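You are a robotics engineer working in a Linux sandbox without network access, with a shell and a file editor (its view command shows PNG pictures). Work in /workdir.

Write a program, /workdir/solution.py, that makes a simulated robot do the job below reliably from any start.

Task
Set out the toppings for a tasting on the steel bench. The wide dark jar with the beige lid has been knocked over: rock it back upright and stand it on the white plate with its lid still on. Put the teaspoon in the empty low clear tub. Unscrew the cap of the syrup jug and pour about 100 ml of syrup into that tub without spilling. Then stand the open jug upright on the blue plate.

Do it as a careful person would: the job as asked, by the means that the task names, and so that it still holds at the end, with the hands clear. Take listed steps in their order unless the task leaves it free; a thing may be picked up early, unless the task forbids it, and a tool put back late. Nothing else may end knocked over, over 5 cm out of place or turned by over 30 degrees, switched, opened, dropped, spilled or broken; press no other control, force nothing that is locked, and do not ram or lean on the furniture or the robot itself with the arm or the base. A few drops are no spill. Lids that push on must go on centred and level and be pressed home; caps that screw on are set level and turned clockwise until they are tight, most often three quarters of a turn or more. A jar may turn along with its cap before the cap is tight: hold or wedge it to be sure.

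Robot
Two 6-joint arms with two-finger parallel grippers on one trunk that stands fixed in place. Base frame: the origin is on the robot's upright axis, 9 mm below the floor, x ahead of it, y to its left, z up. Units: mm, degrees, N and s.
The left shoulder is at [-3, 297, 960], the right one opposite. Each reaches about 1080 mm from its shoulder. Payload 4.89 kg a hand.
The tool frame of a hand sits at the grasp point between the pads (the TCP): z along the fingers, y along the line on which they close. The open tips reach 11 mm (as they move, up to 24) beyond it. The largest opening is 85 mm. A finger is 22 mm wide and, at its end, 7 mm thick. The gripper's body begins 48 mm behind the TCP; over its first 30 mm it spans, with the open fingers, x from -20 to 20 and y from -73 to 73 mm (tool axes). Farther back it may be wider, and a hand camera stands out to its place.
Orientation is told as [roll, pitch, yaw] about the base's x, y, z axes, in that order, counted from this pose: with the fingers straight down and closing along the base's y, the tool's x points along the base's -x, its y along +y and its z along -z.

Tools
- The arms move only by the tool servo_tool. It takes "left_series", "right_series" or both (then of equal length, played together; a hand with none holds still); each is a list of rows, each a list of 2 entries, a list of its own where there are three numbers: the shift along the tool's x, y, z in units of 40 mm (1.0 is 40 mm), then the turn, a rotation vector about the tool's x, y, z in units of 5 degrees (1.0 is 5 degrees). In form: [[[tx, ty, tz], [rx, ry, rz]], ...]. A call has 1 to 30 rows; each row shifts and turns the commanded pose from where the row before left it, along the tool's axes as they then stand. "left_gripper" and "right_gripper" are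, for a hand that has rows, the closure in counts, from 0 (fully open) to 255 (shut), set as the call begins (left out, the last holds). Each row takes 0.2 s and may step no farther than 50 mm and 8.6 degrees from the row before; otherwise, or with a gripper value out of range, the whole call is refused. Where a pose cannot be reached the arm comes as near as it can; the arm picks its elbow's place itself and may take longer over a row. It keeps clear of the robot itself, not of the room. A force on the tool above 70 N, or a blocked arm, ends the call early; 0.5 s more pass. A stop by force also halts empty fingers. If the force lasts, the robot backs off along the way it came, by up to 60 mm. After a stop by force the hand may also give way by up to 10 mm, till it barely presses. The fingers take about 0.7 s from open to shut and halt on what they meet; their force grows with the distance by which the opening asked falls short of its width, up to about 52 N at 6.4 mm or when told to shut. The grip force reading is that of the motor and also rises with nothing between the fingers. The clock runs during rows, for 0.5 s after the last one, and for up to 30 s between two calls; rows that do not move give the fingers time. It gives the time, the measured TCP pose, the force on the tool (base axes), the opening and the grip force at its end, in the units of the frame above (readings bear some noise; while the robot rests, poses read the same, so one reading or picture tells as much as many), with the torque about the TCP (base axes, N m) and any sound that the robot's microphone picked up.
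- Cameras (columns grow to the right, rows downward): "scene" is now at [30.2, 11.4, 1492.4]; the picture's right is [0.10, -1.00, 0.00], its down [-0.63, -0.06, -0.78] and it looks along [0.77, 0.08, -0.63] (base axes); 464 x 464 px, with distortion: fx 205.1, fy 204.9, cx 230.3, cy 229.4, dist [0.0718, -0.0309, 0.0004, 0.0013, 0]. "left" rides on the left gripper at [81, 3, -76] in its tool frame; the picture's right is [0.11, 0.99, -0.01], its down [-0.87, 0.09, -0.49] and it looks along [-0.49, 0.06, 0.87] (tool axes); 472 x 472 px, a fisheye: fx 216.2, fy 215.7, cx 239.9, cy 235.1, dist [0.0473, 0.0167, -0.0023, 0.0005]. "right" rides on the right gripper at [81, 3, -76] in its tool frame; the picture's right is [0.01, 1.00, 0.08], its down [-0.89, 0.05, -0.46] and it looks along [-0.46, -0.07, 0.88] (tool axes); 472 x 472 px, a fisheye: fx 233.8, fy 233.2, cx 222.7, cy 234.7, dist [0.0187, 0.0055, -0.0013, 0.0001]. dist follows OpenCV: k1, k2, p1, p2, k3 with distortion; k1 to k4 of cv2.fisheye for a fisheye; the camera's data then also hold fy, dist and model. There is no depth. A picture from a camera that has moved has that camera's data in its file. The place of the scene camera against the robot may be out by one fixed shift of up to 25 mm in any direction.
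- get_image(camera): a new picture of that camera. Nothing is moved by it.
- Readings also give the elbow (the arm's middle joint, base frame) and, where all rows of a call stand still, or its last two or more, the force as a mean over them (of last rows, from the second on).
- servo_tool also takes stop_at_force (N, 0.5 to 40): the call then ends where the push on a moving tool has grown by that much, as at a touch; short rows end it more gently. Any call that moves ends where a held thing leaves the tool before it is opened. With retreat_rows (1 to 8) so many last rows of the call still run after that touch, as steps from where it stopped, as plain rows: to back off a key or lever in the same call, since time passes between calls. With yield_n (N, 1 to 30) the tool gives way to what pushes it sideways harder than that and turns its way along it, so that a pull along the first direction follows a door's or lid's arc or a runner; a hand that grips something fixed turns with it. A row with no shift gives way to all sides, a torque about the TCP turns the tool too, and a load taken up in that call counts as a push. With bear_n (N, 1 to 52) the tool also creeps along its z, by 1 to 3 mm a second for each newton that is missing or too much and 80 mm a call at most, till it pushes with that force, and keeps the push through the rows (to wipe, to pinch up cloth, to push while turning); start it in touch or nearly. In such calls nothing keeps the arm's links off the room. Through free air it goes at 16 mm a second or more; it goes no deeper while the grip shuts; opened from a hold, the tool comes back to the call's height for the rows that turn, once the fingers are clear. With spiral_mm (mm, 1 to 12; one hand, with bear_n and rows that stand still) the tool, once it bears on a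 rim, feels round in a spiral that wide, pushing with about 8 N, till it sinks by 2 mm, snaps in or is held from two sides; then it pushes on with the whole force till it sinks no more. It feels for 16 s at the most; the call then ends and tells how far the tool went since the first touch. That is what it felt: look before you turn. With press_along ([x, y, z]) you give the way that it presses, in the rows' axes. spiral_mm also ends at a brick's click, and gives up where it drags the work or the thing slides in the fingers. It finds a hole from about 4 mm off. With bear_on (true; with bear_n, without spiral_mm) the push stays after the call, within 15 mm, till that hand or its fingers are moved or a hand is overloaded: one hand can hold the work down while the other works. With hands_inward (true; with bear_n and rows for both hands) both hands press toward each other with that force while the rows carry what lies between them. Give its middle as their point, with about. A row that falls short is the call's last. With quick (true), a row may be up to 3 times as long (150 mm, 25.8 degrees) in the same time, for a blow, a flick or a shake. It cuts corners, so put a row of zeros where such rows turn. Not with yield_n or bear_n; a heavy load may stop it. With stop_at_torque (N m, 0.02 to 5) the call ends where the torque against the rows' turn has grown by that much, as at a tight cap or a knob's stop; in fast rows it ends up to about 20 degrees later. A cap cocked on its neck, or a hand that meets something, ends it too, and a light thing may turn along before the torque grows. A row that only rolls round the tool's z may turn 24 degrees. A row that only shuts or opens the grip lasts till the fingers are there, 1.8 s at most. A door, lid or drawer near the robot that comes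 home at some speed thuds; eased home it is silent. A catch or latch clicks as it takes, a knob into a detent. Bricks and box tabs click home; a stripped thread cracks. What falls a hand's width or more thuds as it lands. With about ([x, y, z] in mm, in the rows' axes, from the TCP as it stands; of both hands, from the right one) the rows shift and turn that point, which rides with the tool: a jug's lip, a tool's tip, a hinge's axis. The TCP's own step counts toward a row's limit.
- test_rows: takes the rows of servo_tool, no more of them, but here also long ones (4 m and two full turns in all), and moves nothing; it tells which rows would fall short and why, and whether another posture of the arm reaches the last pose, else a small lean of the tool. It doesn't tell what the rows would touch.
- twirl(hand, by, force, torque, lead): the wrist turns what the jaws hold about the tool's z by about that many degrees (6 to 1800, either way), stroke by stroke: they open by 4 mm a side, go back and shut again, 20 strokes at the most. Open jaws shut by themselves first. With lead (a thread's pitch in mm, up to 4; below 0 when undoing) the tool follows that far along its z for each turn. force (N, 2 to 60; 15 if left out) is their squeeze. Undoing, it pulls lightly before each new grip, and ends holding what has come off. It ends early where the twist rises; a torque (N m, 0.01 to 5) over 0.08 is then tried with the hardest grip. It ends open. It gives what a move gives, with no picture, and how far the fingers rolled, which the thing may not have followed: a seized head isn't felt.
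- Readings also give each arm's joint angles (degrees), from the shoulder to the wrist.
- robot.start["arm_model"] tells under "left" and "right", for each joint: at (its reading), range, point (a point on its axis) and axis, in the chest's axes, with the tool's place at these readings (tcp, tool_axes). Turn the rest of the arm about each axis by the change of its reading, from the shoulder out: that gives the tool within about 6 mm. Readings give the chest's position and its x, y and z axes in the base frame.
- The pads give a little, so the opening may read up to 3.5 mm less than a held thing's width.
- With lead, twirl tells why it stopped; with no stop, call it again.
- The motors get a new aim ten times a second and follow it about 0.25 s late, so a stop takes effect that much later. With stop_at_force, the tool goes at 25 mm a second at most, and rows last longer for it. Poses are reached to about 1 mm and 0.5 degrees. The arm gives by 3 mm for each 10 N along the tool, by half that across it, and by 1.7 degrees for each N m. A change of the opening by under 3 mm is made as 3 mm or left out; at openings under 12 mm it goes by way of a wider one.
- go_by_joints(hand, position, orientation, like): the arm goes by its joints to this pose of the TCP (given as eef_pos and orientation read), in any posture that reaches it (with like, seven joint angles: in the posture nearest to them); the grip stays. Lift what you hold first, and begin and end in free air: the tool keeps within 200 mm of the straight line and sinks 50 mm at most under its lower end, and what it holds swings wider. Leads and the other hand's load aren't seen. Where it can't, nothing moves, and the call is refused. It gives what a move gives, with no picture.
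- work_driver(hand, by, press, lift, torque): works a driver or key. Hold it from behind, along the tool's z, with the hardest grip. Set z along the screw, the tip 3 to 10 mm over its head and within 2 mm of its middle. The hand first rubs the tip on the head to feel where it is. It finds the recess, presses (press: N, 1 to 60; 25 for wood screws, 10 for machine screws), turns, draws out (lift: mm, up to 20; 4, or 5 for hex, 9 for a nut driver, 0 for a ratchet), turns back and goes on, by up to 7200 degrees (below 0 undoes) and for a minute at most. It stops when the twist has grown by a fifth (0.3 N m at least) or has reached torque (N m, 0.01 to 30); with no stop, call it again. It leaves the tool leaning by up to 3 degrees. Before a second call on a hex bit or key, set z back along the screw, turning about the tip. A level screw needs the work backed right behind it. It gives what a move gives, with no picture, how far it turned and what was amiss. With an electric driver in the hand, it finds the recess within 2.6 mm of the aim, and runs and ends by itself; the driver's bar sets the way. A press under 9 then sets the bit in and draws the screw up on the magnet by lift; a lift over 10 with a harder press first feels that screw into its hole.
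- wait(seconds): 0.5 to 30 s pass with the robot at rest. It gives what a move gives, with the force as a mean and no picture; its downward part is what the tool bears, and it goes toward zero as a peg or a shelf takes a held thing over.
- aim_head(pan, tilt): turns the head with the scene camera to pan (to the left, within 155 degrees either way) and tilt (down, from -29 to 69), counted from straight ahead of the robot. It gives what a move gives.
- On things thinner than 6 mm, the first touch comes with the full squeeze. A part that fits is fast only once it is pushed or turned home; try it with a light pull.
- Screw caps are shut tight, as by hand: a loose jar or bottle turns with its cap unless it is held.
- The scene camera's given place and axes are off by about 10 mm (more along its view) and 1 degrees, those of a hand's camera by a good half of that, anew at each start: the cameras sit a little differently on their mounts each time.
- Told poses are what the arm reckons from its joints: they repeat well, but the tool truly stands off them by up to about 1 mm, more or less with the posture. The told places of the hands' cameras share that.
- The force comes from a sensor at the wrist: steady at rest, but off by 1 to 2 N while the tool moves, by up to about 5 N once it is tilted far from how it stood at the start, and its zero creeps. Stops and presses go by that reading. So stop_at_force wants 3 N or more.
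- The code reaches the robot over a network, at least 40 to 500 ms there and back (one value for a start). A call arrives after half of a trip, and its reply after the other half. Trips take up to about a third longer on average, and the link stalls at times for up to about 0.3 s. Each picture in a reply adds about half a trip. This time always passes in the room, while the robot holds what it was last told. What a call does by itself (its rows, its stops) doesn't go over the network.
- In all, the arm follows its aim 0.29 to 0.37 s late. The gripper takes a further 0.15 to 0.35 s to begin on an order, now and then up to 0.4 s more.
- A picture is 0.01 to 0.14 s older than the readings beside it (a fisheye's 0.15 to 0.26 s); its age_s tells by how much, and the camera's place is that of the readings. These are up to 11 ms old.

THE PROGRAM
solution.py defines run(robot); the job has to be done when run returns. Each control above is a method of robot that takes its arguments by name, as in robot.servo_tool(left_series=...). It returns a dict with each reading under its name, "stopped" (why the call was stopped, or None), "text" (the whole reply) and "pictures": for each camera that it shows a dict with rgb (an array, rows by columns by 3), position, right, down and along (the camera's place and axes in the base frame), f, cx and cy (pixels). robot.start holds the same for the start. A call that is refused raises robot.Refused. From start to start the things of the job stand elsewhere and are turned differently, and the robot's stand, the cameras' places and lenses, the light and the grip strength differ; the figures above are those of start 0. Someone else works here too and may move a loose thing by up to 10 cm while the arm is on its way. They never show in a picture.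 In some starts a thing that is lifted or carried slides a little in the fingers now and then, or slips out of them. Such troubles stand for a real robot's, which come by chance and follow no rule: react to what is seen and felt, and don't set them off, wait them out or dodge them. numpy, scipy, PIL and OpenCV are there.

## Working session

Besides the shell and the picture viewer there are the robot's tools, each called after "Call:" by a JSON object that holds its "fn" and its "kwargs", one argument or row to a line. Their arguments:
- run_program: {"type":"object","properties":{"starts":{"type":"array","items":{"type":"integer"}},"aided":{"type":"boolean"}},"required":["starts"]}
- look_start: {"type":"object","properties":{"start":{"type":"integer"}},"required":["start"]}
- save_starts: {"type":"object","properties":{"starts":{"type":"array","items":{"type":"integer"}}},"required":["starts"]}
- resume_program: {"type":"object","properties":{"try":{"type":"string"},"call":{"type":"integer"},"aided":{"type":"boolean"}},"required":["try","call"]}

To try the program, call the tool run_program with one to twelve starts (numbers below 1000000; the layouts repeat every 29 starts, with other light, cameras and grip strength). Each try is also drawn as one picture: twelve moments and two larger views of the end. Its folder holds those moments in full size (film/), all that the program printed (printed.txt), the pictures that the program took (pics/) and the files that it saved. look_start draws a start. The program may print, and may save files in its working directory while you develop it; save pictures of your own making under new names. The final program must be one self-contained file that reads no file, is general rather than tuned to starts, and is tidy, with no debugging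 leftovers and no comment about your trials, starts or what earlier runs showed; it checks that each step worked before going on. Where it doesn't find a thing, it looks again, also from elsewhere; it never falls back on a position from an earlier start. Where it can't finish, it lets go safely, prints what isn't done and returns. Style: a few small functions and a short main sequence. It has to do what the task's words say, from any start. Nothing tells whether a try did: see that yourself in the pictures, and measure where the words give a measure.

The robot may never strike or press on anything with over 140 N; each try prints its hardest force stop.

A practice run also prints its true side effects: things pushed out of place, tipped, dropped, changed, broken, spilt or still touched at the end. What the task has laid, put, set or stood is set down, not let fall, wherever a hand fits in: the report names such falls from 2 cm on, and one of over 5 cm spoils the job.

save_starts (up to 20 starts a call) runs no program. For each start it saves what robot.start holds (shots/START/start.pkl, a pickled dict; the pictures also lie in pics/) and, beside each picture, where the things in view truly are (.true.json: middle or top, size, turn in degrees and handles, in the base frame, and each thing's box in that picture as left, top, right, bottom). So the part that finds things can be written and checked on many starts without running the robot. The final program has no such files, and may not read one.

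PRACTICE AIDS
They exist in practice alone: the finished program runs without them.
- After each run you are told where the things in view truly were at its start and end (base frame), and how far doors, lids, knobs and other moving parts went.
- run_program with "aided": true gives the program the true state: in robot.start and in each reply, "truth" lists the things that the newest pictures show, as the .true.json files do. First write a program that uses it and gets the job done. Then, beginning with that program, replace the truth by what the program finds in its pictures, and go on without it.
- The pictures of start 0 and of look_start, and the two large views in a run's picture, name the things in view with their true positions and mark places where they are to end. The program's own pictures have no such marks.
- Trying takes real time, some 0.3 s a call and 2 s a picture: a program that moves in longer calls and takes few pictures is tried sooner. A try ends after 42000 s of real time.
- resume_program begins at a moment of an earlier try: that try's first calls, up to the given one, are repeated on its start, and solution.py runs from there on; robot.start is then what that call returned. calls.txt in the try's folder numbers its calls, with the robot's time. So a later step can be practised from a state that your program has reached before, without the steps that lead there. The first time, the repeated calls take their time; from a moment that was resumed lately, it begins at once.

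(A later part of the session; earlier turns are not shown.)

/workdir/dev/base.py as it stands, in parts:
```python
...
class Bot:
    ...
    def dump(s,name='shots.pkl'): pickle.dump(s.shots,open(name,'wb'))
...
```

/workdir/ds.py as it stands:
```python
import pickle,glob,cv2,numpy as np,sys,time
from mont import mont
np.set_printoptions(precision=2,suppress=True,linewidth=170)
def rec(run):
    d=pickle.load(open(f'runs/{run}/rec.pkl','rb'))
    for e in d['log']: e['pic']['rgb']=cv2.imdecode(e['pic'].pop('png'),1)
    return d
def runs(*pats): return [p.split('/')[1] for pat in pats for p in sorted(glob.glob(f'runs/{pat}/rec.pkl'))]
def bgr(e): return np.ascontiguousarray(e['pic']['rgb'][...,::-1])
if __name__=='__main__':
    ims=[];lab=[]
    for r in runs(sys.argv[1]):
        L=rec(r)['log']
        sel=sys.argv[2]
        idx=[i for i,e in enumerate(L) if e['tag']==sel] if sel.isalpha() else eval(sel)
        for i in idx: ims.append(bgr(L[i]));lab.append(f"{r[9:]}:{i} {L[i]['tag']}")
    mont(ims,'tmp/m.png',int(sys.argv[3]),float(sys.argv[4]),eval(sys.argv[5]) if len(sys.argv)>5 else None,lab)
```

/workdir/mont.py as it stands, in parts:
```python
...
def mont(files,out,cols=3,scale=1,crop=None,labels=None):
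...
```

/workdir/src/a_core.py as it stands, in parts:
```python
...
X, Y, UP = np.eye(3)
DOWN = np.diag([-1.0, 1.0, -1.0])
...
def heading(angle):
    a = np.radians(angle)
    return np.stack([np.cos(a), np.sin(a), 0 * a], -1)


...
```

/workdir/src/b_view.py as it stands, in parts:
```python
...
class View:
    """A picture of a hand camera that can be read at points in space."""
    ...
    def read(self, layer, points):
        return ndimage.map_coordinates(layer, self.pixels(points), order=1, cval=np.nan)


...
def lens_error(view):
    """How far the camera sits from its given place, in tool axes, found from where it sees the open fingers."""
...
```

```bash
cd /workdir && python3 ds.py "031_start[12356][19586]" survey 6 0.62 && cat mont.py truth.py dev/base.py dev/e19.py dev/e20.py dev/e21.py
```

```text
import cv2,sys,numpy as np
def mont(files,out,cols=3,scale=1,crop=None,labels=None):
    ims=[]
    for i,f in enumerate(files):
        im=cv2.imread(f) if isinstance(f,str) else f
        if crop: im=im[crop[1]:crop[3],crop[0]:crop[2]]
        im=cv2.resize(im,None,fx=scale,fy=scale,interpolation=cv2.INTER_CUBIC)
        if labels: cv2.putText(im,str(labels[i]),(5,20),0,0.7,(0,0,255),2)
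        ims.append(im)
    h=max(i.shape[0] for i in ims);w=max(i.shape[1] for i in ims)
    rows=(len(ims)+cols-1)//cols
    M=np.zeros((rows*h,cols*w,3),np.uint8)
    for i,im in enumerate(ims):
        M[i//cols*h:i//cols*h+im.shape[0],i%cols*w:i%cols*w+im.shape[1]]=im
    cv2.imwrite(out,M)
import json,glob,pickle,os
import numpy as np
def truth(s):
    out={}
    for c in ['scene','left','right']:
        for t in json.load(open(f'shots/{s}/pics/000_{c}.true.json'))['things']:
            out[(t['name'],tuple(t['centre']))]=t
    return list(out.values())
def starts():
    return sorted(int(x) for x in os.listdir('shots'))
if __name__=='__main__':
    for s in starts():
        d=pickle.load(open(f'shots/{s}/start.pkl','rb'))
        print(s,'L',d['left_eef_pos'],'R',d['right_eef_pos'],d['head pan, tilt'])
        for t in sorted(truth(s),key=lambda t:t['name']):
            print('   ',t['name'],t['centre'],t['size'],t['yaw'],t['tilt'],t['foot_top_z'],t.get('handles',''))
import numpy as np, cv2, pickle, time
from scipy.spatial.transform import Rotation as Rot
np.set_printoptions(precision=2,suppress=True,linewidth=160)
UP=np.array([0,0,1.])
DOWN=np.diag([-1.,1,-1])
def unit(v): v=np.asarray(v,float); return v/np.linalg.norm(v)
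def turn(axis,deg): return Rot.from_rotvec(unit(axis)*np.radians(deg)).as_matrix()
def heading(deg): return np.array([np.cos(np.radians(deg)),np.sin(np.radians(deg)),0])
def frame(z,x):
    z=unit(z); x=unit(np.asarray(x,float)-np.dot(x,z)*z); return np.c_[x,np.cross(z,x),z]
LIM=np.array([[-170,170],[-95,112],[2,164],[-66,273],[-170,170],[-175,175]],float)
RZERO=np.array([[-1,0,0],[0,0,-1],[0,-1,0.]])
MIR=np.diag([1.,-1,1])
def fk(hand,q):
    R1=turn(UP,-q[0]);Y=[0,1,0]
    phi=q[1]+q[2]-q[3]
    e=turn(Y,q[1])@[0,0,425];w1=e+turn(Y,q[1]+q[2])@[0,0,392];w2=w1+turn(Y,phi)@[100,0,0]
    R=R1@turn(Y,phi)@turn([1,0,0],q[4])@turn(Y,q[5])@RZERO
    p=np.array([60,420,960])+R1@(w2+[0,-134,0])+242*R[:,2]
    return (p,R) if hand=='left' else (MIR@p,MIR@R@MIR)
def ik(hand,p,R):
    if hand=='right': p,R=MIR@p,MIR@R@MIR
    w=p-242*R[:,2]-[60,420,960]
    r=np.hypot(w[0],w[1])
    if r<135: return []
    q1=-np.degrees(np.arctan2(w[1],w[0])+np.arcsin(134/r))
    R1=turn(UP,-q1);w=R1.T@w
    a,b,c=Rot.from_matrix(R1.T@R@RZERO.T).as_euler('YXY',degrees=True)
    out=[]
    for phi,q5,q6 in ((a,b,c),(a+180,-b,c+180)):
        u,z=w[0]-100*np.cos(np.radians(phi)),w[2]+100*np.sin(np.radians(phi))
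        c3=(u*u+z*z-425**2-392**2)/(2*425*392)
        if abs(c3)>1: continue
        q3=np.arccos(c3);q2=np.degrees(np.arctan2(u,z)-np.arctan2(392*np.sin(q3),425+392*c3));q3=np.degrees(q3)
        q=np.array([q1,q2,q3,(q2+q3-phi+76)%360-76,q5,(q6+180)%360-180])
        if (q>=LIM[:,0]).all() and (q<=LIM[:,1]).all(): out.append(q)
    return out
def euler(R): return [float(a) for a in Rot.from_matrix(R@DOWN).as_euler('xyz',degrees=True)]
class Bot:
    def __init__(s,robot):
        s.r=robot;s.last=robot.start;s.shots=[];s.aim={h:s.pose(h) for h in('left','right')}
    def do(s,name,**k):
        s.last=getattr(s.r,name)(**k); return s.last
    def pose(s,h):
        return np.array(s.last[h+'_eef_pos']),Rot.from_euler('xyz',s.last[h+'_orientation'],degrees=True).as_matrix()@DOWN
    def joints(s,h): return np.delete(np.array(s.last[h+'_joint angles']),2)
    def rows(s,h,way,step=40,ang=7):
        p,R=s.aim[h];rows=[]
        for p1,R1 in way:
            rv=Rot.from_matrix(R.T@R1).as_rotvec(degrees=True)
            n=max(1,int(np.ceil(max(np.linalg.norm(p1-p)/step,np.linalg.norm(rv)/ang))))
            d=(p1-p)/n;dR=Rot.from_rotvec(rv/n,degrees=True).as_matrix()
            for i in range(n):
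                rows.append([(R.T@d/40).tolist(),(rv/n/5).tolist()]);R=R@dR
            p=np.array(p1,float)
        return rows
    def move(s,h,*way,step=40,ang=7,grip=None,**k):
        rows=s.rows(h,way,step,ang)
        if grip is not None:k[h+'_gripper']=grip
        for i in range(0,len(rows),30):
            r=s.do('servo_tool',**{h+'_series':rows[i:i+30]},**k)
            for kk in r:
                if 'reach' in kk or 'short' in kk or 'clear' in kk: print('NOTE',kk,str(r[kk])[:200])
            if r['stopped']: print('STOPPED',r['stopped'][:100]);break
        s.aim[h]=s.pose(h) if r['stopped'] or any('out of reach' in k for k in r) else (np.array(way[-1][0],float),way[-1][1])
        return r
    def sync(s,h): s.aim[h]=s.pose(h)
    def grip(s,h,c,n=1):
        return s.do('servo_tool',**{h+'_series':[[[0,0,0],[0,0,0]]]*n,h+'_gripper':c})
    def jump(s,h,p,R,q=None):
        k={} if q is None else dict(like=[float(a) for a in np.insert(q,2,0)])
        r=s.do('go_by_joints',hand=h,position=[float(a) for a in p],orientation=euler(R),**k);s.aim[h]=(np.array(p,float),R);return r
    def shot(s,c,tag=''):
        r=s.r.get_image(camera=c);im=dict(r['pictures'][c]);im['cam']=c;im['tag']=tag;im['truth']=r.get('truth')
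        for h in('left','right'): im[h+'_pose']=s.pose(h)
        s.shots.append(im);return im
    def dump(s,name='shots.pkl'): pickle.dump(s.shots,open(name,'wb'))
    def cam_in_tool(s,h):
        c=s.r.get_image(camera=h)['pictures'][h];st=s.last
        p=np.array(st[h+'_eef_pos']);R=Rot.from_euler('xyz',st[h+'_orientation'],degrees=True).as_matrix()@DOWN
        return R.T@(c['position']-p)
    def info(s,h,tag=''):
        l=s.last;print(tag,h,'t',l['time_s'],l[h+'_eef_pos'],l[h+'_orientation'],'F',l[h+'_force'],'T',l[h+'_wrist_torque'],'open',l[h+'_opening'],'gf',l[h+'_grasp_force'],(l['stopped'] or '')[:60])
def things(r):
    return {t['name']:t for t in r['truth']}
def tr(b,*names):
    for t in b.last['truth']:
        if any(n in t['name'] for n in names): print('   ',t['name'],t['centre'],t['yaw'],t['tilt'],{k:v for k,v in t.items() if k not in('name','centre','yaw','tilt','size','foot_top_z','box','handles')})
def note(b):
    print('   ',[l for l in b.last['text'].split('\n') if not any(l.startswith(k) for k in('time_s','left_e','right_e','left_o','right_o','left_f','right_f','left_w','right_w','left_g','right_g','left_j','right_j','chest','head','left joints','right joints'))])
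ZERO=[[0,0,0],[0,0,0]]
def jug_truth(b):
    t=things(b.last)['maple syrup jug'];c=np.array(t['centre']);z0=t['foot_top_z'][0]
    ax=c-4*heading(t['yaw']);ax[2]=z0
    return ax,t['yaw']
def pitched(az,pitch,top=True):
    z=np.cos(np.radians(pitch))*heading(az)-np.sin(np.radians(pitch))*UP
    x=np.sin(np.radians(pitch))*heading(az)+np.cos(np.radians(pitch))*UP
    return frame(z,x if top else -x)
import warnings;warnings.simplefilter('ignore')
def axes(az,th):
    d=heading(az);t=np.radians(th);return np.sin(t)*d+np.cos(t)*UP,-np.cos(t)*d+np.sin(t)*UP
def jugpt(ax,az,th,r,z,s=45):
    d=heading(az);a,n=axes(az,th)
    H=ax+46*d;th1=90-np.degrees(np.arctan2(17,s))
    if th<=th1: return H+3*UP+(46+r)*n+(z-3)*a
    a1,n1=axes(az,th1);C=H+s*d+20*UP;q=C-H-3*UP
    return C+(46+r-q@n1+3)*n+(z-3-q@a1)*a
def jugpt(ax,az,th,r,z,s=45):
    d=heading(az);a,n=axes(az,th);F=ax+45*d+4*UP;C=F+s*d+16*UP
    th1=90-np.degrees(np.arctan2(16,s)+np.arcsin(4/np.hypot(16,s)))
    if th<=th1: return F+(45+r)*n+(z-4)*a
    return C+(49+r)*n+(z-4-(C-F)@axes(az,th1)[0])*a
def rel(b,h,az):
    t=things(b.last)['maple syrup jug'];a,n=axes(az,t['tilt'])
    base=np.array(t['centre'])-102.5*a-4*n;p,R=b.pose(h);q=p+11*R[:,2]-base
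    print('   tilt',t['tilt'],t['yaw'],'hinge in jug: z %.1f n %.1f'%(q@a,q@n),'lip',base+205*a-16*n,[ (k['centre'],k['tilt']) for k in b.last['truth'] if k['name'] in('jug cap','portion tub')])
def weigh(b,h): return b.do('wait',seconds=1)[h+'_mean force'][2]
def run(robot):
    b=Bot(robot);h='right';az=-70
    tub=np.array([777,-395,844.]);d=heading(az);cap=tub-205*d
    open_jug(b,h,[720,-110],az+180,cap[:2])
    ax,yaw=jug_truth(b);az0=yaw-180
    def pt(F,az,th,r,z): a,n=axes(az,th);return F+(45+r)*n+(z-4)*a
    def pose(F,az,th):
        R=pitched(az,min(45+th,100));return pt(F,az,th,43,178)-11*R[:,2],R
    F0=ax+45*heading(az0)+4*UP
    p,R=pose(F0,az0,0);print(ik(h,p,R))
    b.move(h,*[(p+[0,0,170],turn(UP,t)@DOWN) for t in np.linspace(110,az+180,3)],ang=20)
    b.move(h,(p+[0,0,50],R),grip=150)
    b.move(h,(p,R),step=10);print('zero',weigh(b,h));b.grip(h,255)
    b.move(h,*[pose(F0,az0,t) for t in(7,14,22)],pose(F0+30*UP,az0,22),step=10,ang=3);print('W',weigh(b,h));b.shot(h);b.do('wait',seconds=.5);rel(b,h,az)
    F=cap-5*d+24*UP
    b.move(h,pose(F+10*UP,az,22),step=10);print('W',weigh(b,h));rel(b,h,az)
    for z in(3,1,-1,-3,-5): b.move(h,pose(F+z*UP,az,22),step=3);print(z,weigh(b,h))
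    def pp(th):
        sh=min(0,(tub-26*d-pt(F,az,th,-16,205))@d)
        return pose(F+sh*d-4*UP*np.clip((60-th)/20,0,1),az,th)
    for last in (80,82,83):
        th=22
        for a in (30,40,55,70,76,last):
            r=b.move(h,*[pp(t) for t in np.linspace(th,a,6)[1:]],step=10,ang=3);th=a
            if last==80 or a==last:b.shot(h,a);b.do('wait',seconds=.5);b.info(h,a);rel(b,h,az)
        b.do('wait',seconds=20);b.shot(h,f'{a} end')
        b.move(h,*[pp(t) for t in np.linspace(th,70,6)],step=5,ang=3);b.shot(h,'back')
        b.move(h,*[pp(t) for t in np.linspace(70,22,12)],pose(F+10*UP,az,22),step=10,ang=3);print('W',weigh(b,h),weigh(b,h));rel(b,h,az)
        if last!=83:b.move(h,pp(22),step=3)
    b.move(h,pose(F0+30*UP,az0,22),*[pose(F0,az0,t) for t in(22,14,7,0)],step=10,ang=3);b.info(h,'down');b.grip(h,150);print('zero',weigh(b,h));rel(b,h,az)
    b.move(h,(p+[0,0,100],R))
    b.shot('scene')
    b.dump()
import warnings;warnings.simplefilter('ignore')
def weigh(b,h): return b.do('wait',seconds=1)[h+'_mean force'][2]
def run(robot):
    b=Bot(robot);h='left'
    b.move('right',(np.array([450,-450,1250.]),DOWN));b.move('left',(np.array([450,450,1250.]),DOWN));b.shot('scene');b.do('wait',seconds=.5)
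    T=things(b.last);plate=max((t for t in b.last['truth'] if 'plate' in t['name']),key=lambda t:t['centre'][1])
    c=np.array(T['hazelnut spread jar']['centre']);lid=c-70*heading(T['hazelnut spread jar']['yaw']%180-90);z0=c[2]-46
    az=np.degrees(np.arctan2(*(c-lid)[1::-1]));d=heading(az);print(az,T['teaspoon'])
    R=pitched(az,65,False);p=lid-3*d
    b.move(h,(p+[0,0,150],R));b.shot(h,'high');b.move(h,(p+[0,0,60],R));b.shot(h,'above')
    b.move(h,(p,R),step=8);b.info(h,'down');tr(b,'jar');b.grip(h,255);b.info(h,'shut');b.shot(h,'shut')
    F=c+77*d-46*UP
    def way(e):
        t=np.radians(e);q=-150*np.cos(t)*d+150*np.sin(t)*UP+46*np.sin(t)*d+46*np.cos(t)*UP
        sl=min(92,q@d+150);return F-sl*d+q-3*UP*min(1,e/30),R
    e=0
    for a in (20,40,55,65,75,82,90):
        b.move(h,*[way(t) for t in np.linspace(e,a,4)[1:]],step=10);e=a;b.shot(h,a);b.do('wait',seconds=.5);b.info(h,a);tr(b,'jar')
    p=way(90)[0];q=np.array(plate['centre']);q[2]=p[2]
    b.move(h,(p+40*UP,R),(q+40*UP,R),step=15);print('W',weigh(b,h));b.shot(h,'plate')
    b.move(h,(q+15*UP,R),step=8);b.move(h,(q-5*UP,R),step=2,stop_at_force=5);b.info(h,'set');b.grip(h,0);b.move(h,(q+100*UP,R),step=15);b.shot(h,'done');b.do('wait',seconds=.5);tr(b,'jar','plate')
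    b.move(h,(np.array([450,450,1250.]),DOWN))
    h='right';s=T['teaspoon'];u=heading(s['yaw']);g=np.array(s['centre'])-15*u;g[2]=z0
    sg=1 if u[0]<0 else -1
    R=frame(-UP,u*sg);print(ik(h,g+24*UP,R))
    b.move(h,(np.r_[g[:2]*.85,z0+150],R),grip=160);b.shot(h,'spoon');b.move(h,(g+45*UP,R));b.shot(h,'spoon');b.move(h,(g+15*UP,R),step=2,stop_at_force=5);b.info(h,'touch')
    p=b.pose(h)[0]+3*UP;b.move(h,(p,R));b.grip(h,255);b.info(h,'shut');b.shot(h,'shut');tip=p-g
    b.move(h,(p+30*UP,R),(np.r_[g[:2]*.85,z0+150],R),step=20);b.shot(h,'lifted');b.do('wait',seconds=.5);tr(b,'spoon')
    tub=np.array(T['portion tub']['centre']);tub[2]=z0
    Q=turn(np.cross(UP,u),42);g2=tub-30*u+59*UP
    b.move(h,(g2+Q@tip+90*UP,Q@R));b.shot(h,'over');b.move(h,(g2+Q@tip+5*UP,Q@R),step=10);b.shot(h,'in');b.do('wait',seconds=.5);b.info(h);tr(b,'spoon','tub')
    b.grip(h,190);b.move(h,(g2+Q@tip+100*UP,Q@R),step=15);b.shot(h,'left');b.do('wait',seconds=.5);tr(b,'spoon','tub')
    b.dump()
import warnings;warnings.simplefilter('ignore')
def weigh(b,h): return b.do('wait',seconds=1)[h+'_mean force'][2]
def run(robot):
    b=Bot(robot);h='left'
    b.move('right',(np.array([450,-450,1250.]),DOWN));b.move('left',(np.array([450,450,1250.]),DOWN));b.shot('scene');b.do('wait',seconds=.5)
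    T=things(b.last);plate=max((t for t in b.last['truth'] if 'plate' in t['name']),key=lambda t:t['centre'][1])
    c=np.array(T['hazelnut spread jar']['centre']);lid=c-70*heading(T['hazelnut spread jar']['yaw']%180-90);z0=c[2]-46
    az=np.degrees(np.arctan2(*(c-lid)[1::-1]));d=heading(az);print(az,T['teaspoon'])
    R=pitched(az,65,False);p=lid-3*d
    b.move(h,(p+[0,0,150],R));b.shot(h,'high');b.move(h,(p+[0,0,60],R));b.shot(h,'above')
    b.move(h,(p,R),step=8);b.info(h,'down');tr(b,'jar');
    for k in (13,15,17,20,24,30,17):
        b.grip(h,0);r=b.grip(h,k);print('RES',k,r[h+'_opening'],r[h+'_grasp_force'],end=' ')
    print()
    F=c+77*d-46*UP
    def way(e):
        t=np.radians(e);q=-150*np.cos(t)*d+150*np.sin(t)*UP+46*np.sin(t)*d+46*np.cos(t)*UP
        sl=min(92,q@d+150);return F-sl*d+q-3*UP*min(1,e/30),pitched(az,np.interp(e,[0,45,90],[65,35,80]),False)
    e=0
    for a in (20,40,55,65,75,82,90):
        b.move(h,*[way(t) for t in np.linspace(e,a,4)[1:]],step=10);e=a;b.info(h,a);tr(b,'spread')
    p,R=way(90);q=np.array(plate['centre']);q[2]=p[2]
    b.move(h,(p+40*UP,R),(q+40*UP,R),step=15);print('W',weigh(b,h));b.shot(h,'plate')
    b.move(h,(q+15*UP,R),step=8);b.move(h,(q-5*UP,R),step=2,stop_at_force=5);b.info(h,'set');b.grip(h,0);b.move(h,(q+100*UP,R),step=15);b.shot(h,'done');b.do('wait',seconds=.5);tr(b,'jar','plate')
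    b.move(h,(np.array([450,450,1250.]),DOWN))
    b.dump()
```

View /workdir/tmp/m.png

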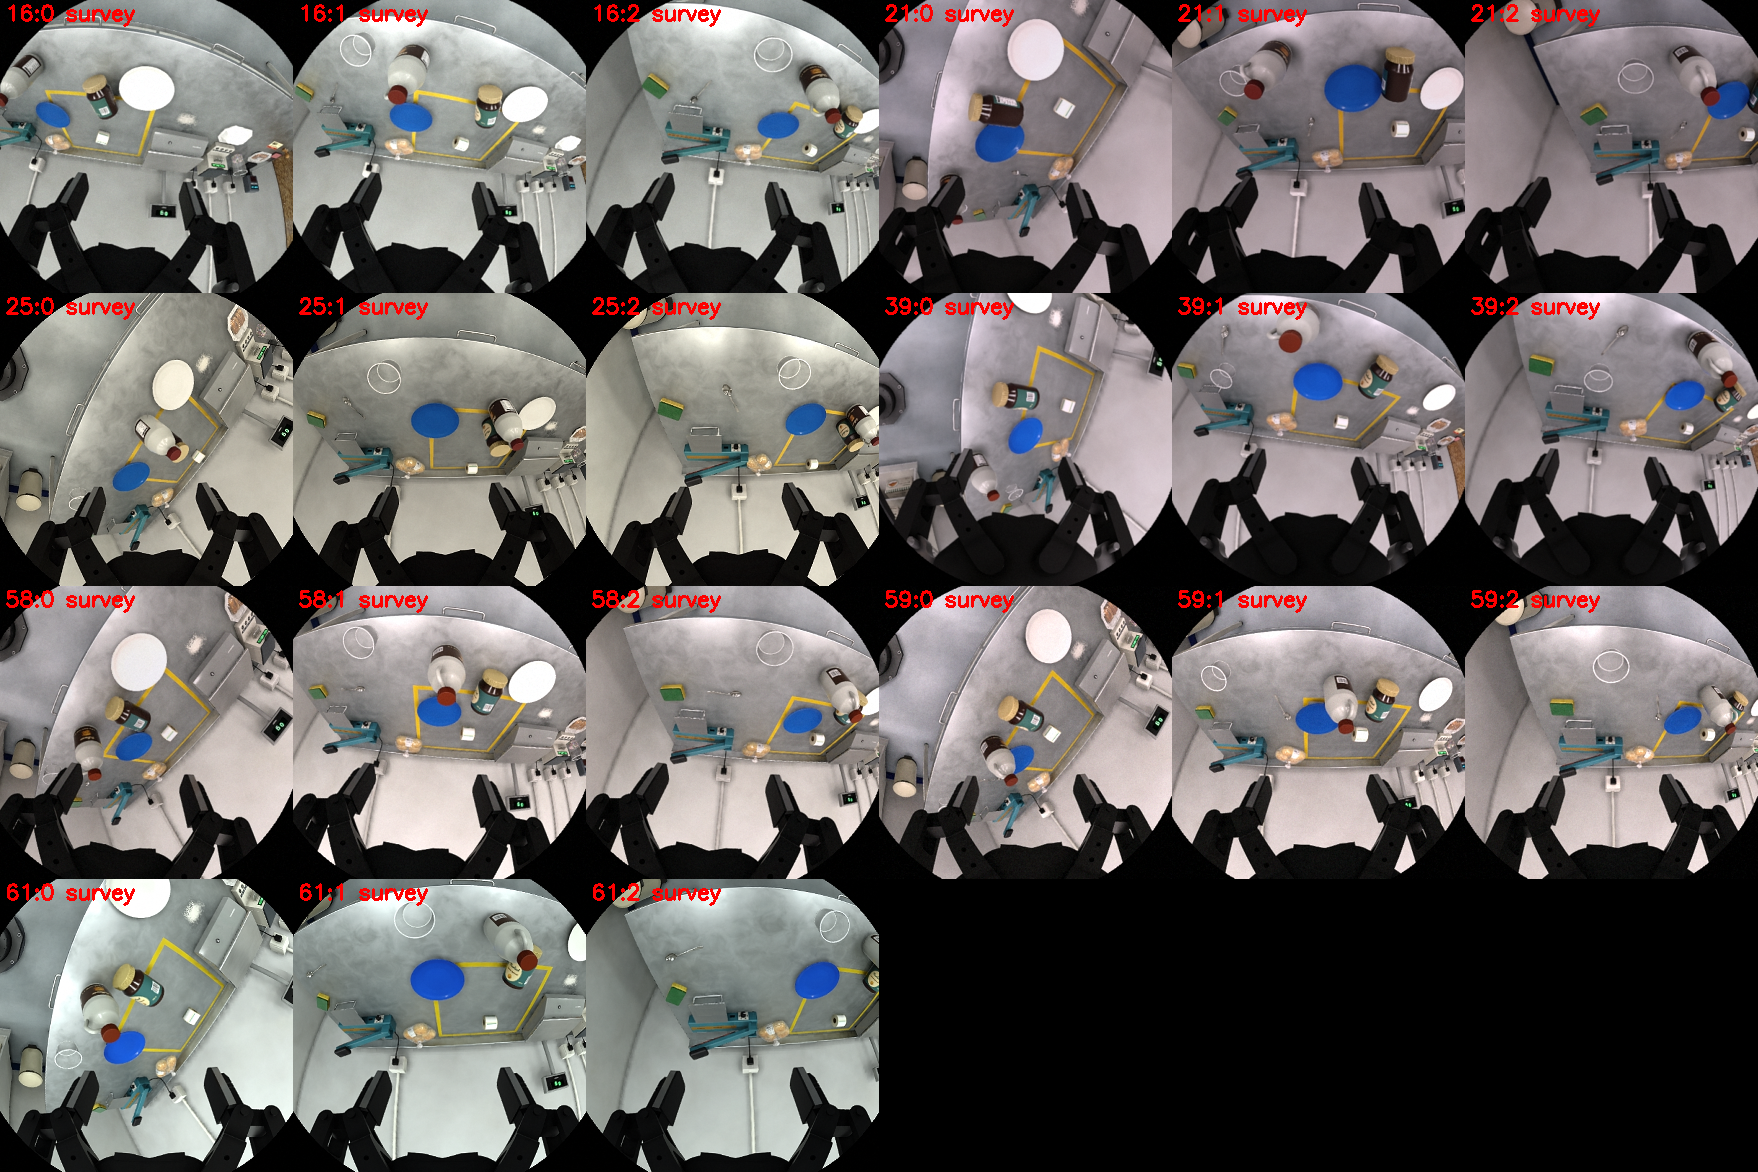

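View /workdir/start0/pics/000_scene.png

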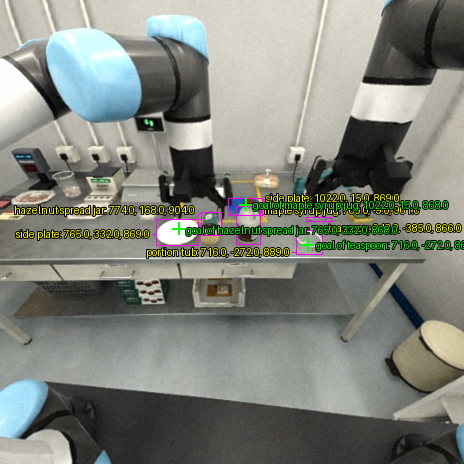

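```bash
cd /workdir && python3 ds.py "031_start[1236][1956]" "range(3,9)" 6 0.75 "(60,0,420,290)"
```

```text
(no output)
```

View /workdir/tmp/m.png

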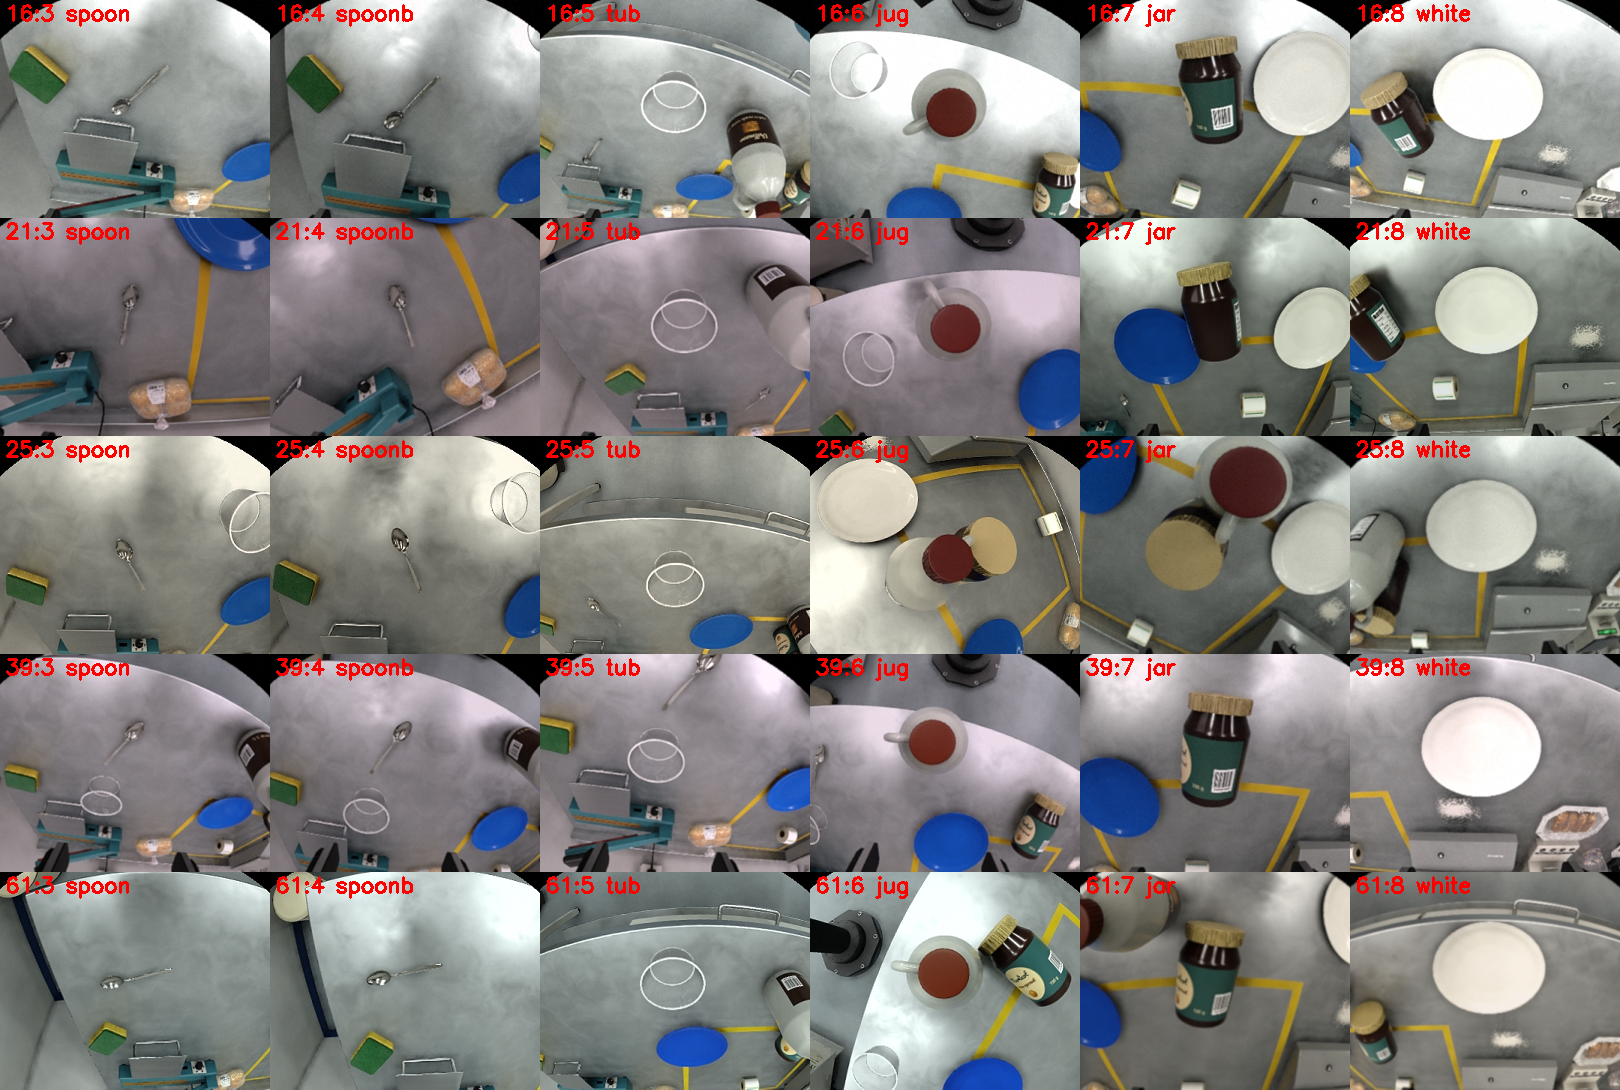

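```bash
cd /workdir && cat > lab.py <<'EOF'
"""offline bench: loads src parts, gives views with truth"""
import glob,os,pickle,time,sys
from ds import *
for f in sorted(glob.glob('/workdir/src/[a-c]_*.py')): exec(compile(open(f).read(),f,'exec'))
def pose_of(reply,h):
    return np.array(reply[h+'_eef_pos']),Rotation.from_euler('xyz',reply[h+'_orientation'],True).as_matrix()@DOWN
def simplify(ts,T=None):
    T={} if T is None else T
    for t in ts or []:
        c=np.array(t['centre'],float);n=t['name'];z=t['foot_top_z'][0];p=np.r_[c[:2],z]
        if 'plate' in n: T.setdefault('plates',{})[round(c[1]/20)]=p
        elif 'spread jar' in n:
            az=t['yaw']%180-90
            T['jar']=(p-70*heading(az)*(t['tilt']>45),az,t['tilt'])
        elif 'syrup jug' in n: T['jug']=(p-4*heading(t['yaw']),t['yaw'],t['tilt'])
        elif 'portion tub' in n: T['tub']=(p,0);T['z0']=z
        elif 'teaspoon' in n: T['spoon']=(p,t['yaw'],t['tilt'])
        elif 'jug cap' in n: T['cap']=(p,0)
    if 'plates' in T:
        P=sorted(T['plates'].values(),key=lambda p:p[1]);T['blue']=(P[0],0);T['white']=(P[-1],0)
    return T
def load(run):
    d=rec(run);f=f'tmp/lens_{run}.pkl'
    if not os.path.exists(f):
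        pickle.dump({h:lens_error(View(d['start']['pictures'][h],pose_of(d['start'],h),np.zeros(3)))[0] for h in('left','right')},open(f,'wb'))
    le=pickle.load(open(f,'rb'));T={};V=[]
    for e in d['log']:
        v=View(e['pic'],pose_of(e['reply'],e['cam']),le[e['cam']]);v.tag=e['tag'];v.cam=e['cam'];v.T=simplify(e['truth']);v.e=e;V.append(v);simplify(e['truth'],T)
    T['pan']=d['start']['head pan, tilt'][0]
    return V,T
def rect(v,c,yaw,hx,hy,res=1,layer=None):
    x,y=np.meshgrid(np.arange(-hx,hx+.01,res),np.arange(hy,-hy-.01,-res))
    P=c+x[...,None]*heading(yaw)+y[...,None]*heading(yaw+90)
    if layer is not None: return v.read(layer,P)
    return np.nan_to_num(np.stack([v.read(v.picture['rgb'][...,k].astype(np.float32),P) for k in(2,1,0)],-1)).astype(np.uint8)
EOF
cat > tmp/t1.py <<'EOF'
exec(open('lab.py').read())
ims=[];lab=[];G=0
for r in runs('031_*'):
    V,T=load(r)
    for i in(1,2,3,4):
        ims.append(rect(V[i],T['spoon'][0]+7*UP,T['spoon'][1],90,30,.5));lab.append(r[9:] if i==1 else '')
mont(ims,'tmp/m.png',4,1,None,lab)
EOF
python3 tmp/t1.py
```

```text
Traceback (most recent call last):
  File "/workdir/tmp/t1.py", line 4, in <module>
    V,T=load(r)
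        ~~~~^^^
  File "<string>", line 28, in load
  File "<string>", line 10, in simplify
KeyError: 'foot_top_z'
```

View /workdir/tmp/m.png

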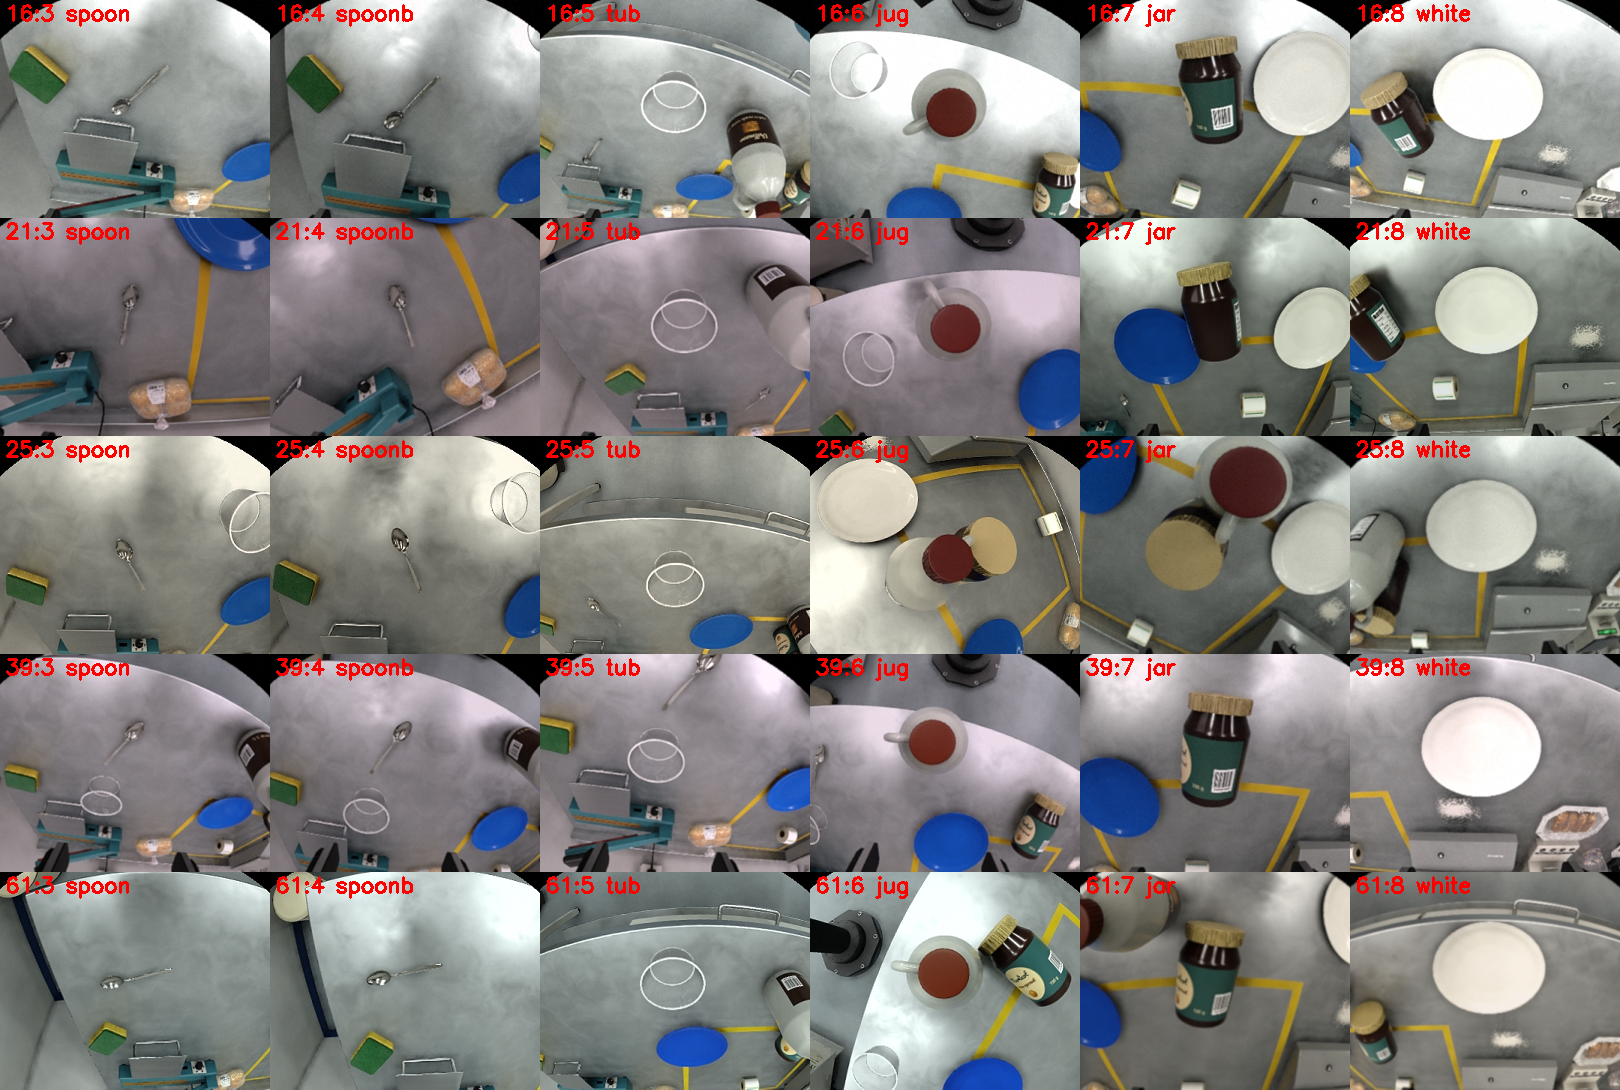

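```bash
cd /workdir && python3 - <<'EOF'
s=open('lab.py').read()
s=s.replace("        c=np.array(t['centre'],float)","        if 'foot_top_z' not in t: continue\n        c=np.array(t['centre'],float)")
s=s.replace("def pose_of","if os.path.exists('tmp/m.png'): os.remove('tmp/m.png')\ndef pose_of")
open('lab.py','w').write(s)
from ds import *
for t in rec('031_start16')['log'][1]['truth']: print(t)
EOF
python3 tmp/t1.py
```

```text
{'name': 'hazelnut spread jar', 'centre': [702.0, -560.0, 901.0], 'size': [92.0, 92.0, 155.0], 'yaw': 58.0, 'tilt': 90, 'foot_top_z': [848.0, 953.0]}
{'name': 'side plate', 'centre': [794.0, -422.0, 865.0], 'size': [200.0, 197.0, 20.0], 'yaw': -156.0, 'tilt': 0, 'foot_top_z': [855.0, 875.0]}
{'name': 'maple syrup jug', 'centre': [406.0, -661.0, 958.0], 'size': [108.0, 98.0, 205.0], 'yaw': -102.0, 'tilt': 0, 'foot_top_z': [855.0, 1060.0]}
{'name': 'portion tub', 'centre': [253.0, -738.0, 885.0], 'size': [100.0, 98.0, 60.0], 'yaw': 65.0, 'tilt': 0, 'foot_top_z': [855.0, 916.0]}
{'name': 'side plate', 'centre': [593.0, -877.0, 865.0], 'size': [200.0, 197.0, 20.0], 'yaw': 144.0, 'tilt': 0, 'foot_top_z': [855.0, 875.0]}
{'name': 'teaspoon', 'centre': [246.0, -1034.0, 862.0], 'size': [140.0, 29.0, 14.0], 'yaw': -83.0, 'tilt': 0, 'foot_top_z': [855.0, 869.0], 'handles': [[243.0, -1015.0, 862.0]]}
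{'name': 'jug cap', 'centre': [406.0, -657.0, 1053.0], 'size': [41.0, 41.0, 20.0], 'yaw': -102.0, 'tilt': 0, 'foot_top_z': [1043.0, 1063.0]}
{'name': 'jar lid', 'centre': [642.0, -523.0, 901.0], 'size': [81.0, 81.0, 21.0], 'yaw': 58.0, 'tilt': 90, 'foot_top_z': [854.0, 947.0]}
```

View /workdir/tmp/m.png

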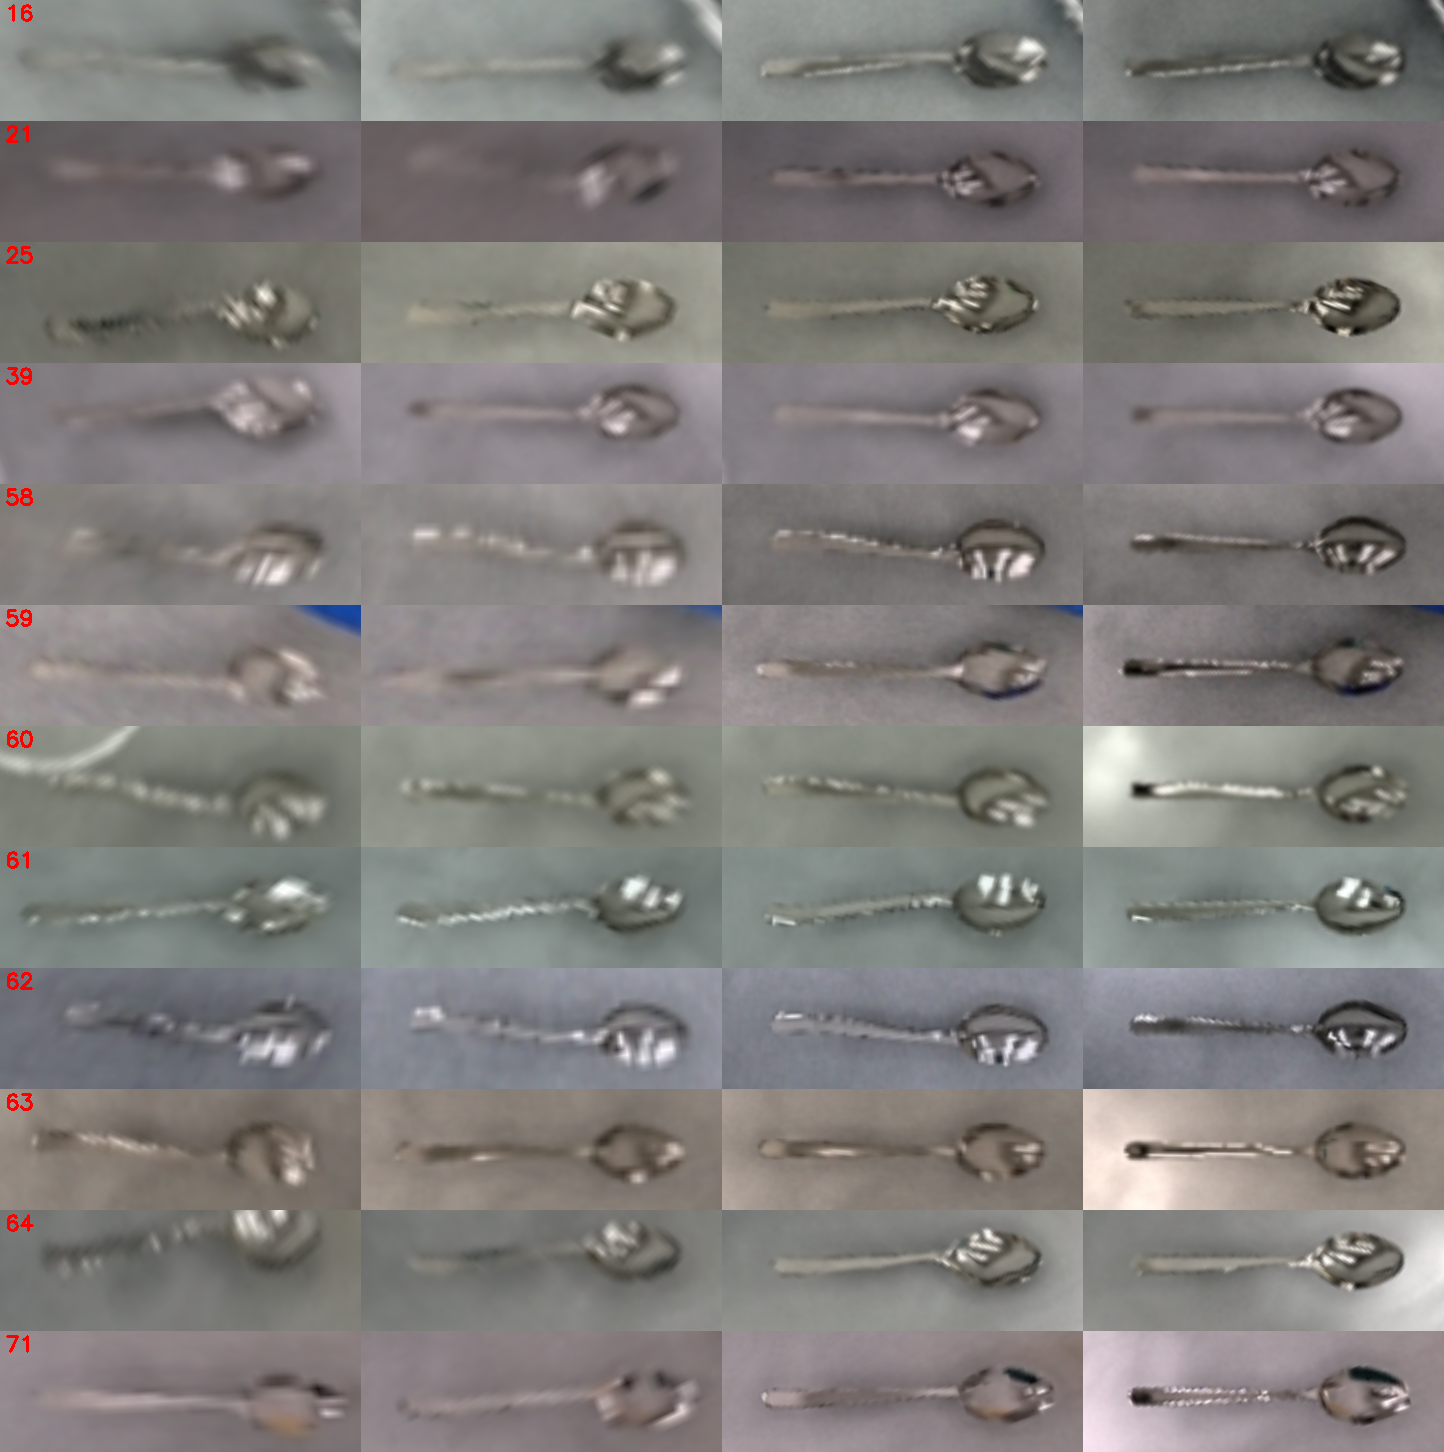

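```bash
cd /workdir && cat > tmp/t2.py <<'EOF'
exec(open('lab.py').read())
for r in runs('031_*'):
    V,T=load(r)
    for n in('jar','jug','tub','spoon'):
        P=np.array([v.T[n][0] for v in V if n in v.T])
        if np.ptp(P[:,:2],axis=0).max()>3: print(r,n,'moved',P[:,:2].round().tolist())
    v=V[1];c=v.colour;lit=c.mean(-1)>np.log(60);m=np.median(c[lit]-c[lit].mean(-1,keepdims=True),0)
    z0=T['z0']
    def at(p,h): 
        p=np.r_[p[:2],z0+h][None];x=np.array([v.read(c[...,k],p)[0] for k in range(3)])-m;return np.r_[x.mean(),x[0]-x[1],x[1]-x[2]].round(2)
    print(r[9:],m.round(2),'blue',at(T['blue'][0],6),'cap',at(T['jug'][0],209),'lid',at(T['jar'][0],80),'white',at(T['white'][0],6),'jug',at(T['jug'][0],130),'bench',at(T['tub'][0]+80*Y,0))
EOF
python3 tmp/t2.py
```

```text
16 [-0.    0.02 -0.01] blue [ 4.56 -0.93 -0.61] cap [4.21 0.85 0.21] lid [5.26 0.13 0.26] white [ 5.57  0.02 -0.03] jug [5.43 0.01 0.02] bench [ 5.57  0.01 -0.03]
21 [ 0.04 -0.04 -0.01] blue [ 4.19 -1.07 -0.72] cap [3.94 0.95 0.1 ] lid [4.88 0.11 0.36] white [ 5.45 -0.    0.  ] jug [5.11 0.01 0.02] bench [5.17 0.01 0.01]
25 [ 0.03  0.02 -0.05] blue [ 4.26 -1.05 -0.66] cap [4.14 0.79 0.06] lid [3.19 0.09 0.05] white [5.46 0.02 0.02] jug [5.29 0.01 0.02] bench [ 5.12 -0.01 -0.01]
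39 [ 0.03 -0.03 -0.  ] blue [ 4.43 -1.14 -0.76] cap [4.06 0.89 0.33] lid [5.05 0.13 0.32] white [ 5.57 -0.06  0.02] jug [5.05 0.05 0.03] bench [ 4.96 -0.03 -0.01]
58 [ 0.03 -0.01 -0.03] blue [ 4.45 -1.07 -0.69] cap [4.12 0.92 0.53] lid [5.14 0.1  0.38] white [ 5.57 -0.04 -0.02] jug [5.23 0.01 0.02] bench [ 5.41  0.   -0.02]
59 [ 0.04 -0.02 -0.02] blue [ 4.3  -1.12 -0.74] cap [4.14 0.87 0.31] lid [5.15 0.15 0.36] white [ 5.57 -0.06 -0.  ] jug [ 5.47 -0.    0.02] bench [ 5.11 -0.01  0.  ]
60 [ 0.01  0.03 -0.04] blue [ 4.24 -1.17 -0.76] cap [4.   0.91 0.4 ] lid [4.94 0.   0.04] white [5.5  0.03 0.  ] jug [5.28 0.   0.01] bench [ 5.25 -0.   -0.02]
61 [-0.02  0.03 -0.  ] blue [ 4.36 -1.03 -0.91] cap [3.91 0.95 0.58] lid [4.54 0.34 0.47] white [5.54 0.01 0.01] jug [5.25 0.   0.02] bench [ 5.19 -0.01 -0.02]
62 [-0.02 -0.02  0.04] blue [ 4.35 -0.86 -0.7 ] cap [4.11 0.73 0.38] lid [4.98 0.14 0.34] white [5.44 0.01 0.01] jug [4.37 0.3  0.12] bench [ 5.19 -0.   -0.02]
63 [ 0.08 -0.   -0.07] blue [ 4.28 -0.84 -0.82] cap [3.97 0.92 0.13] lid [4.99 0.12 0.42] white [5.48 0.02 0.01] jug [5.43 0.   0.  ] bench [ 4.95 -0.02 -0.01]
64 [ 0.01  0.01 -0.02] blue [ 4.42 -0.83 -0.74] cap [4.18 0.86 0.16] lid [4.94 0.12 0.42] white [ 5.57 -0.01 -0.03] jug [5.42 0.01 0.02] bench [ 5.2  -0.   -0.01]
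71 [ 0.04 -0.04 -0.  ] blue [ 4.35 -1.06 -0.63] cap [4.21 0.93 0.  ] lid [5.15 0.12 0.32] white [ 5.57 -0.07  0.02] jug [5.43 0.02 0.03] bench [ 5.51  0.   -0.01]
```

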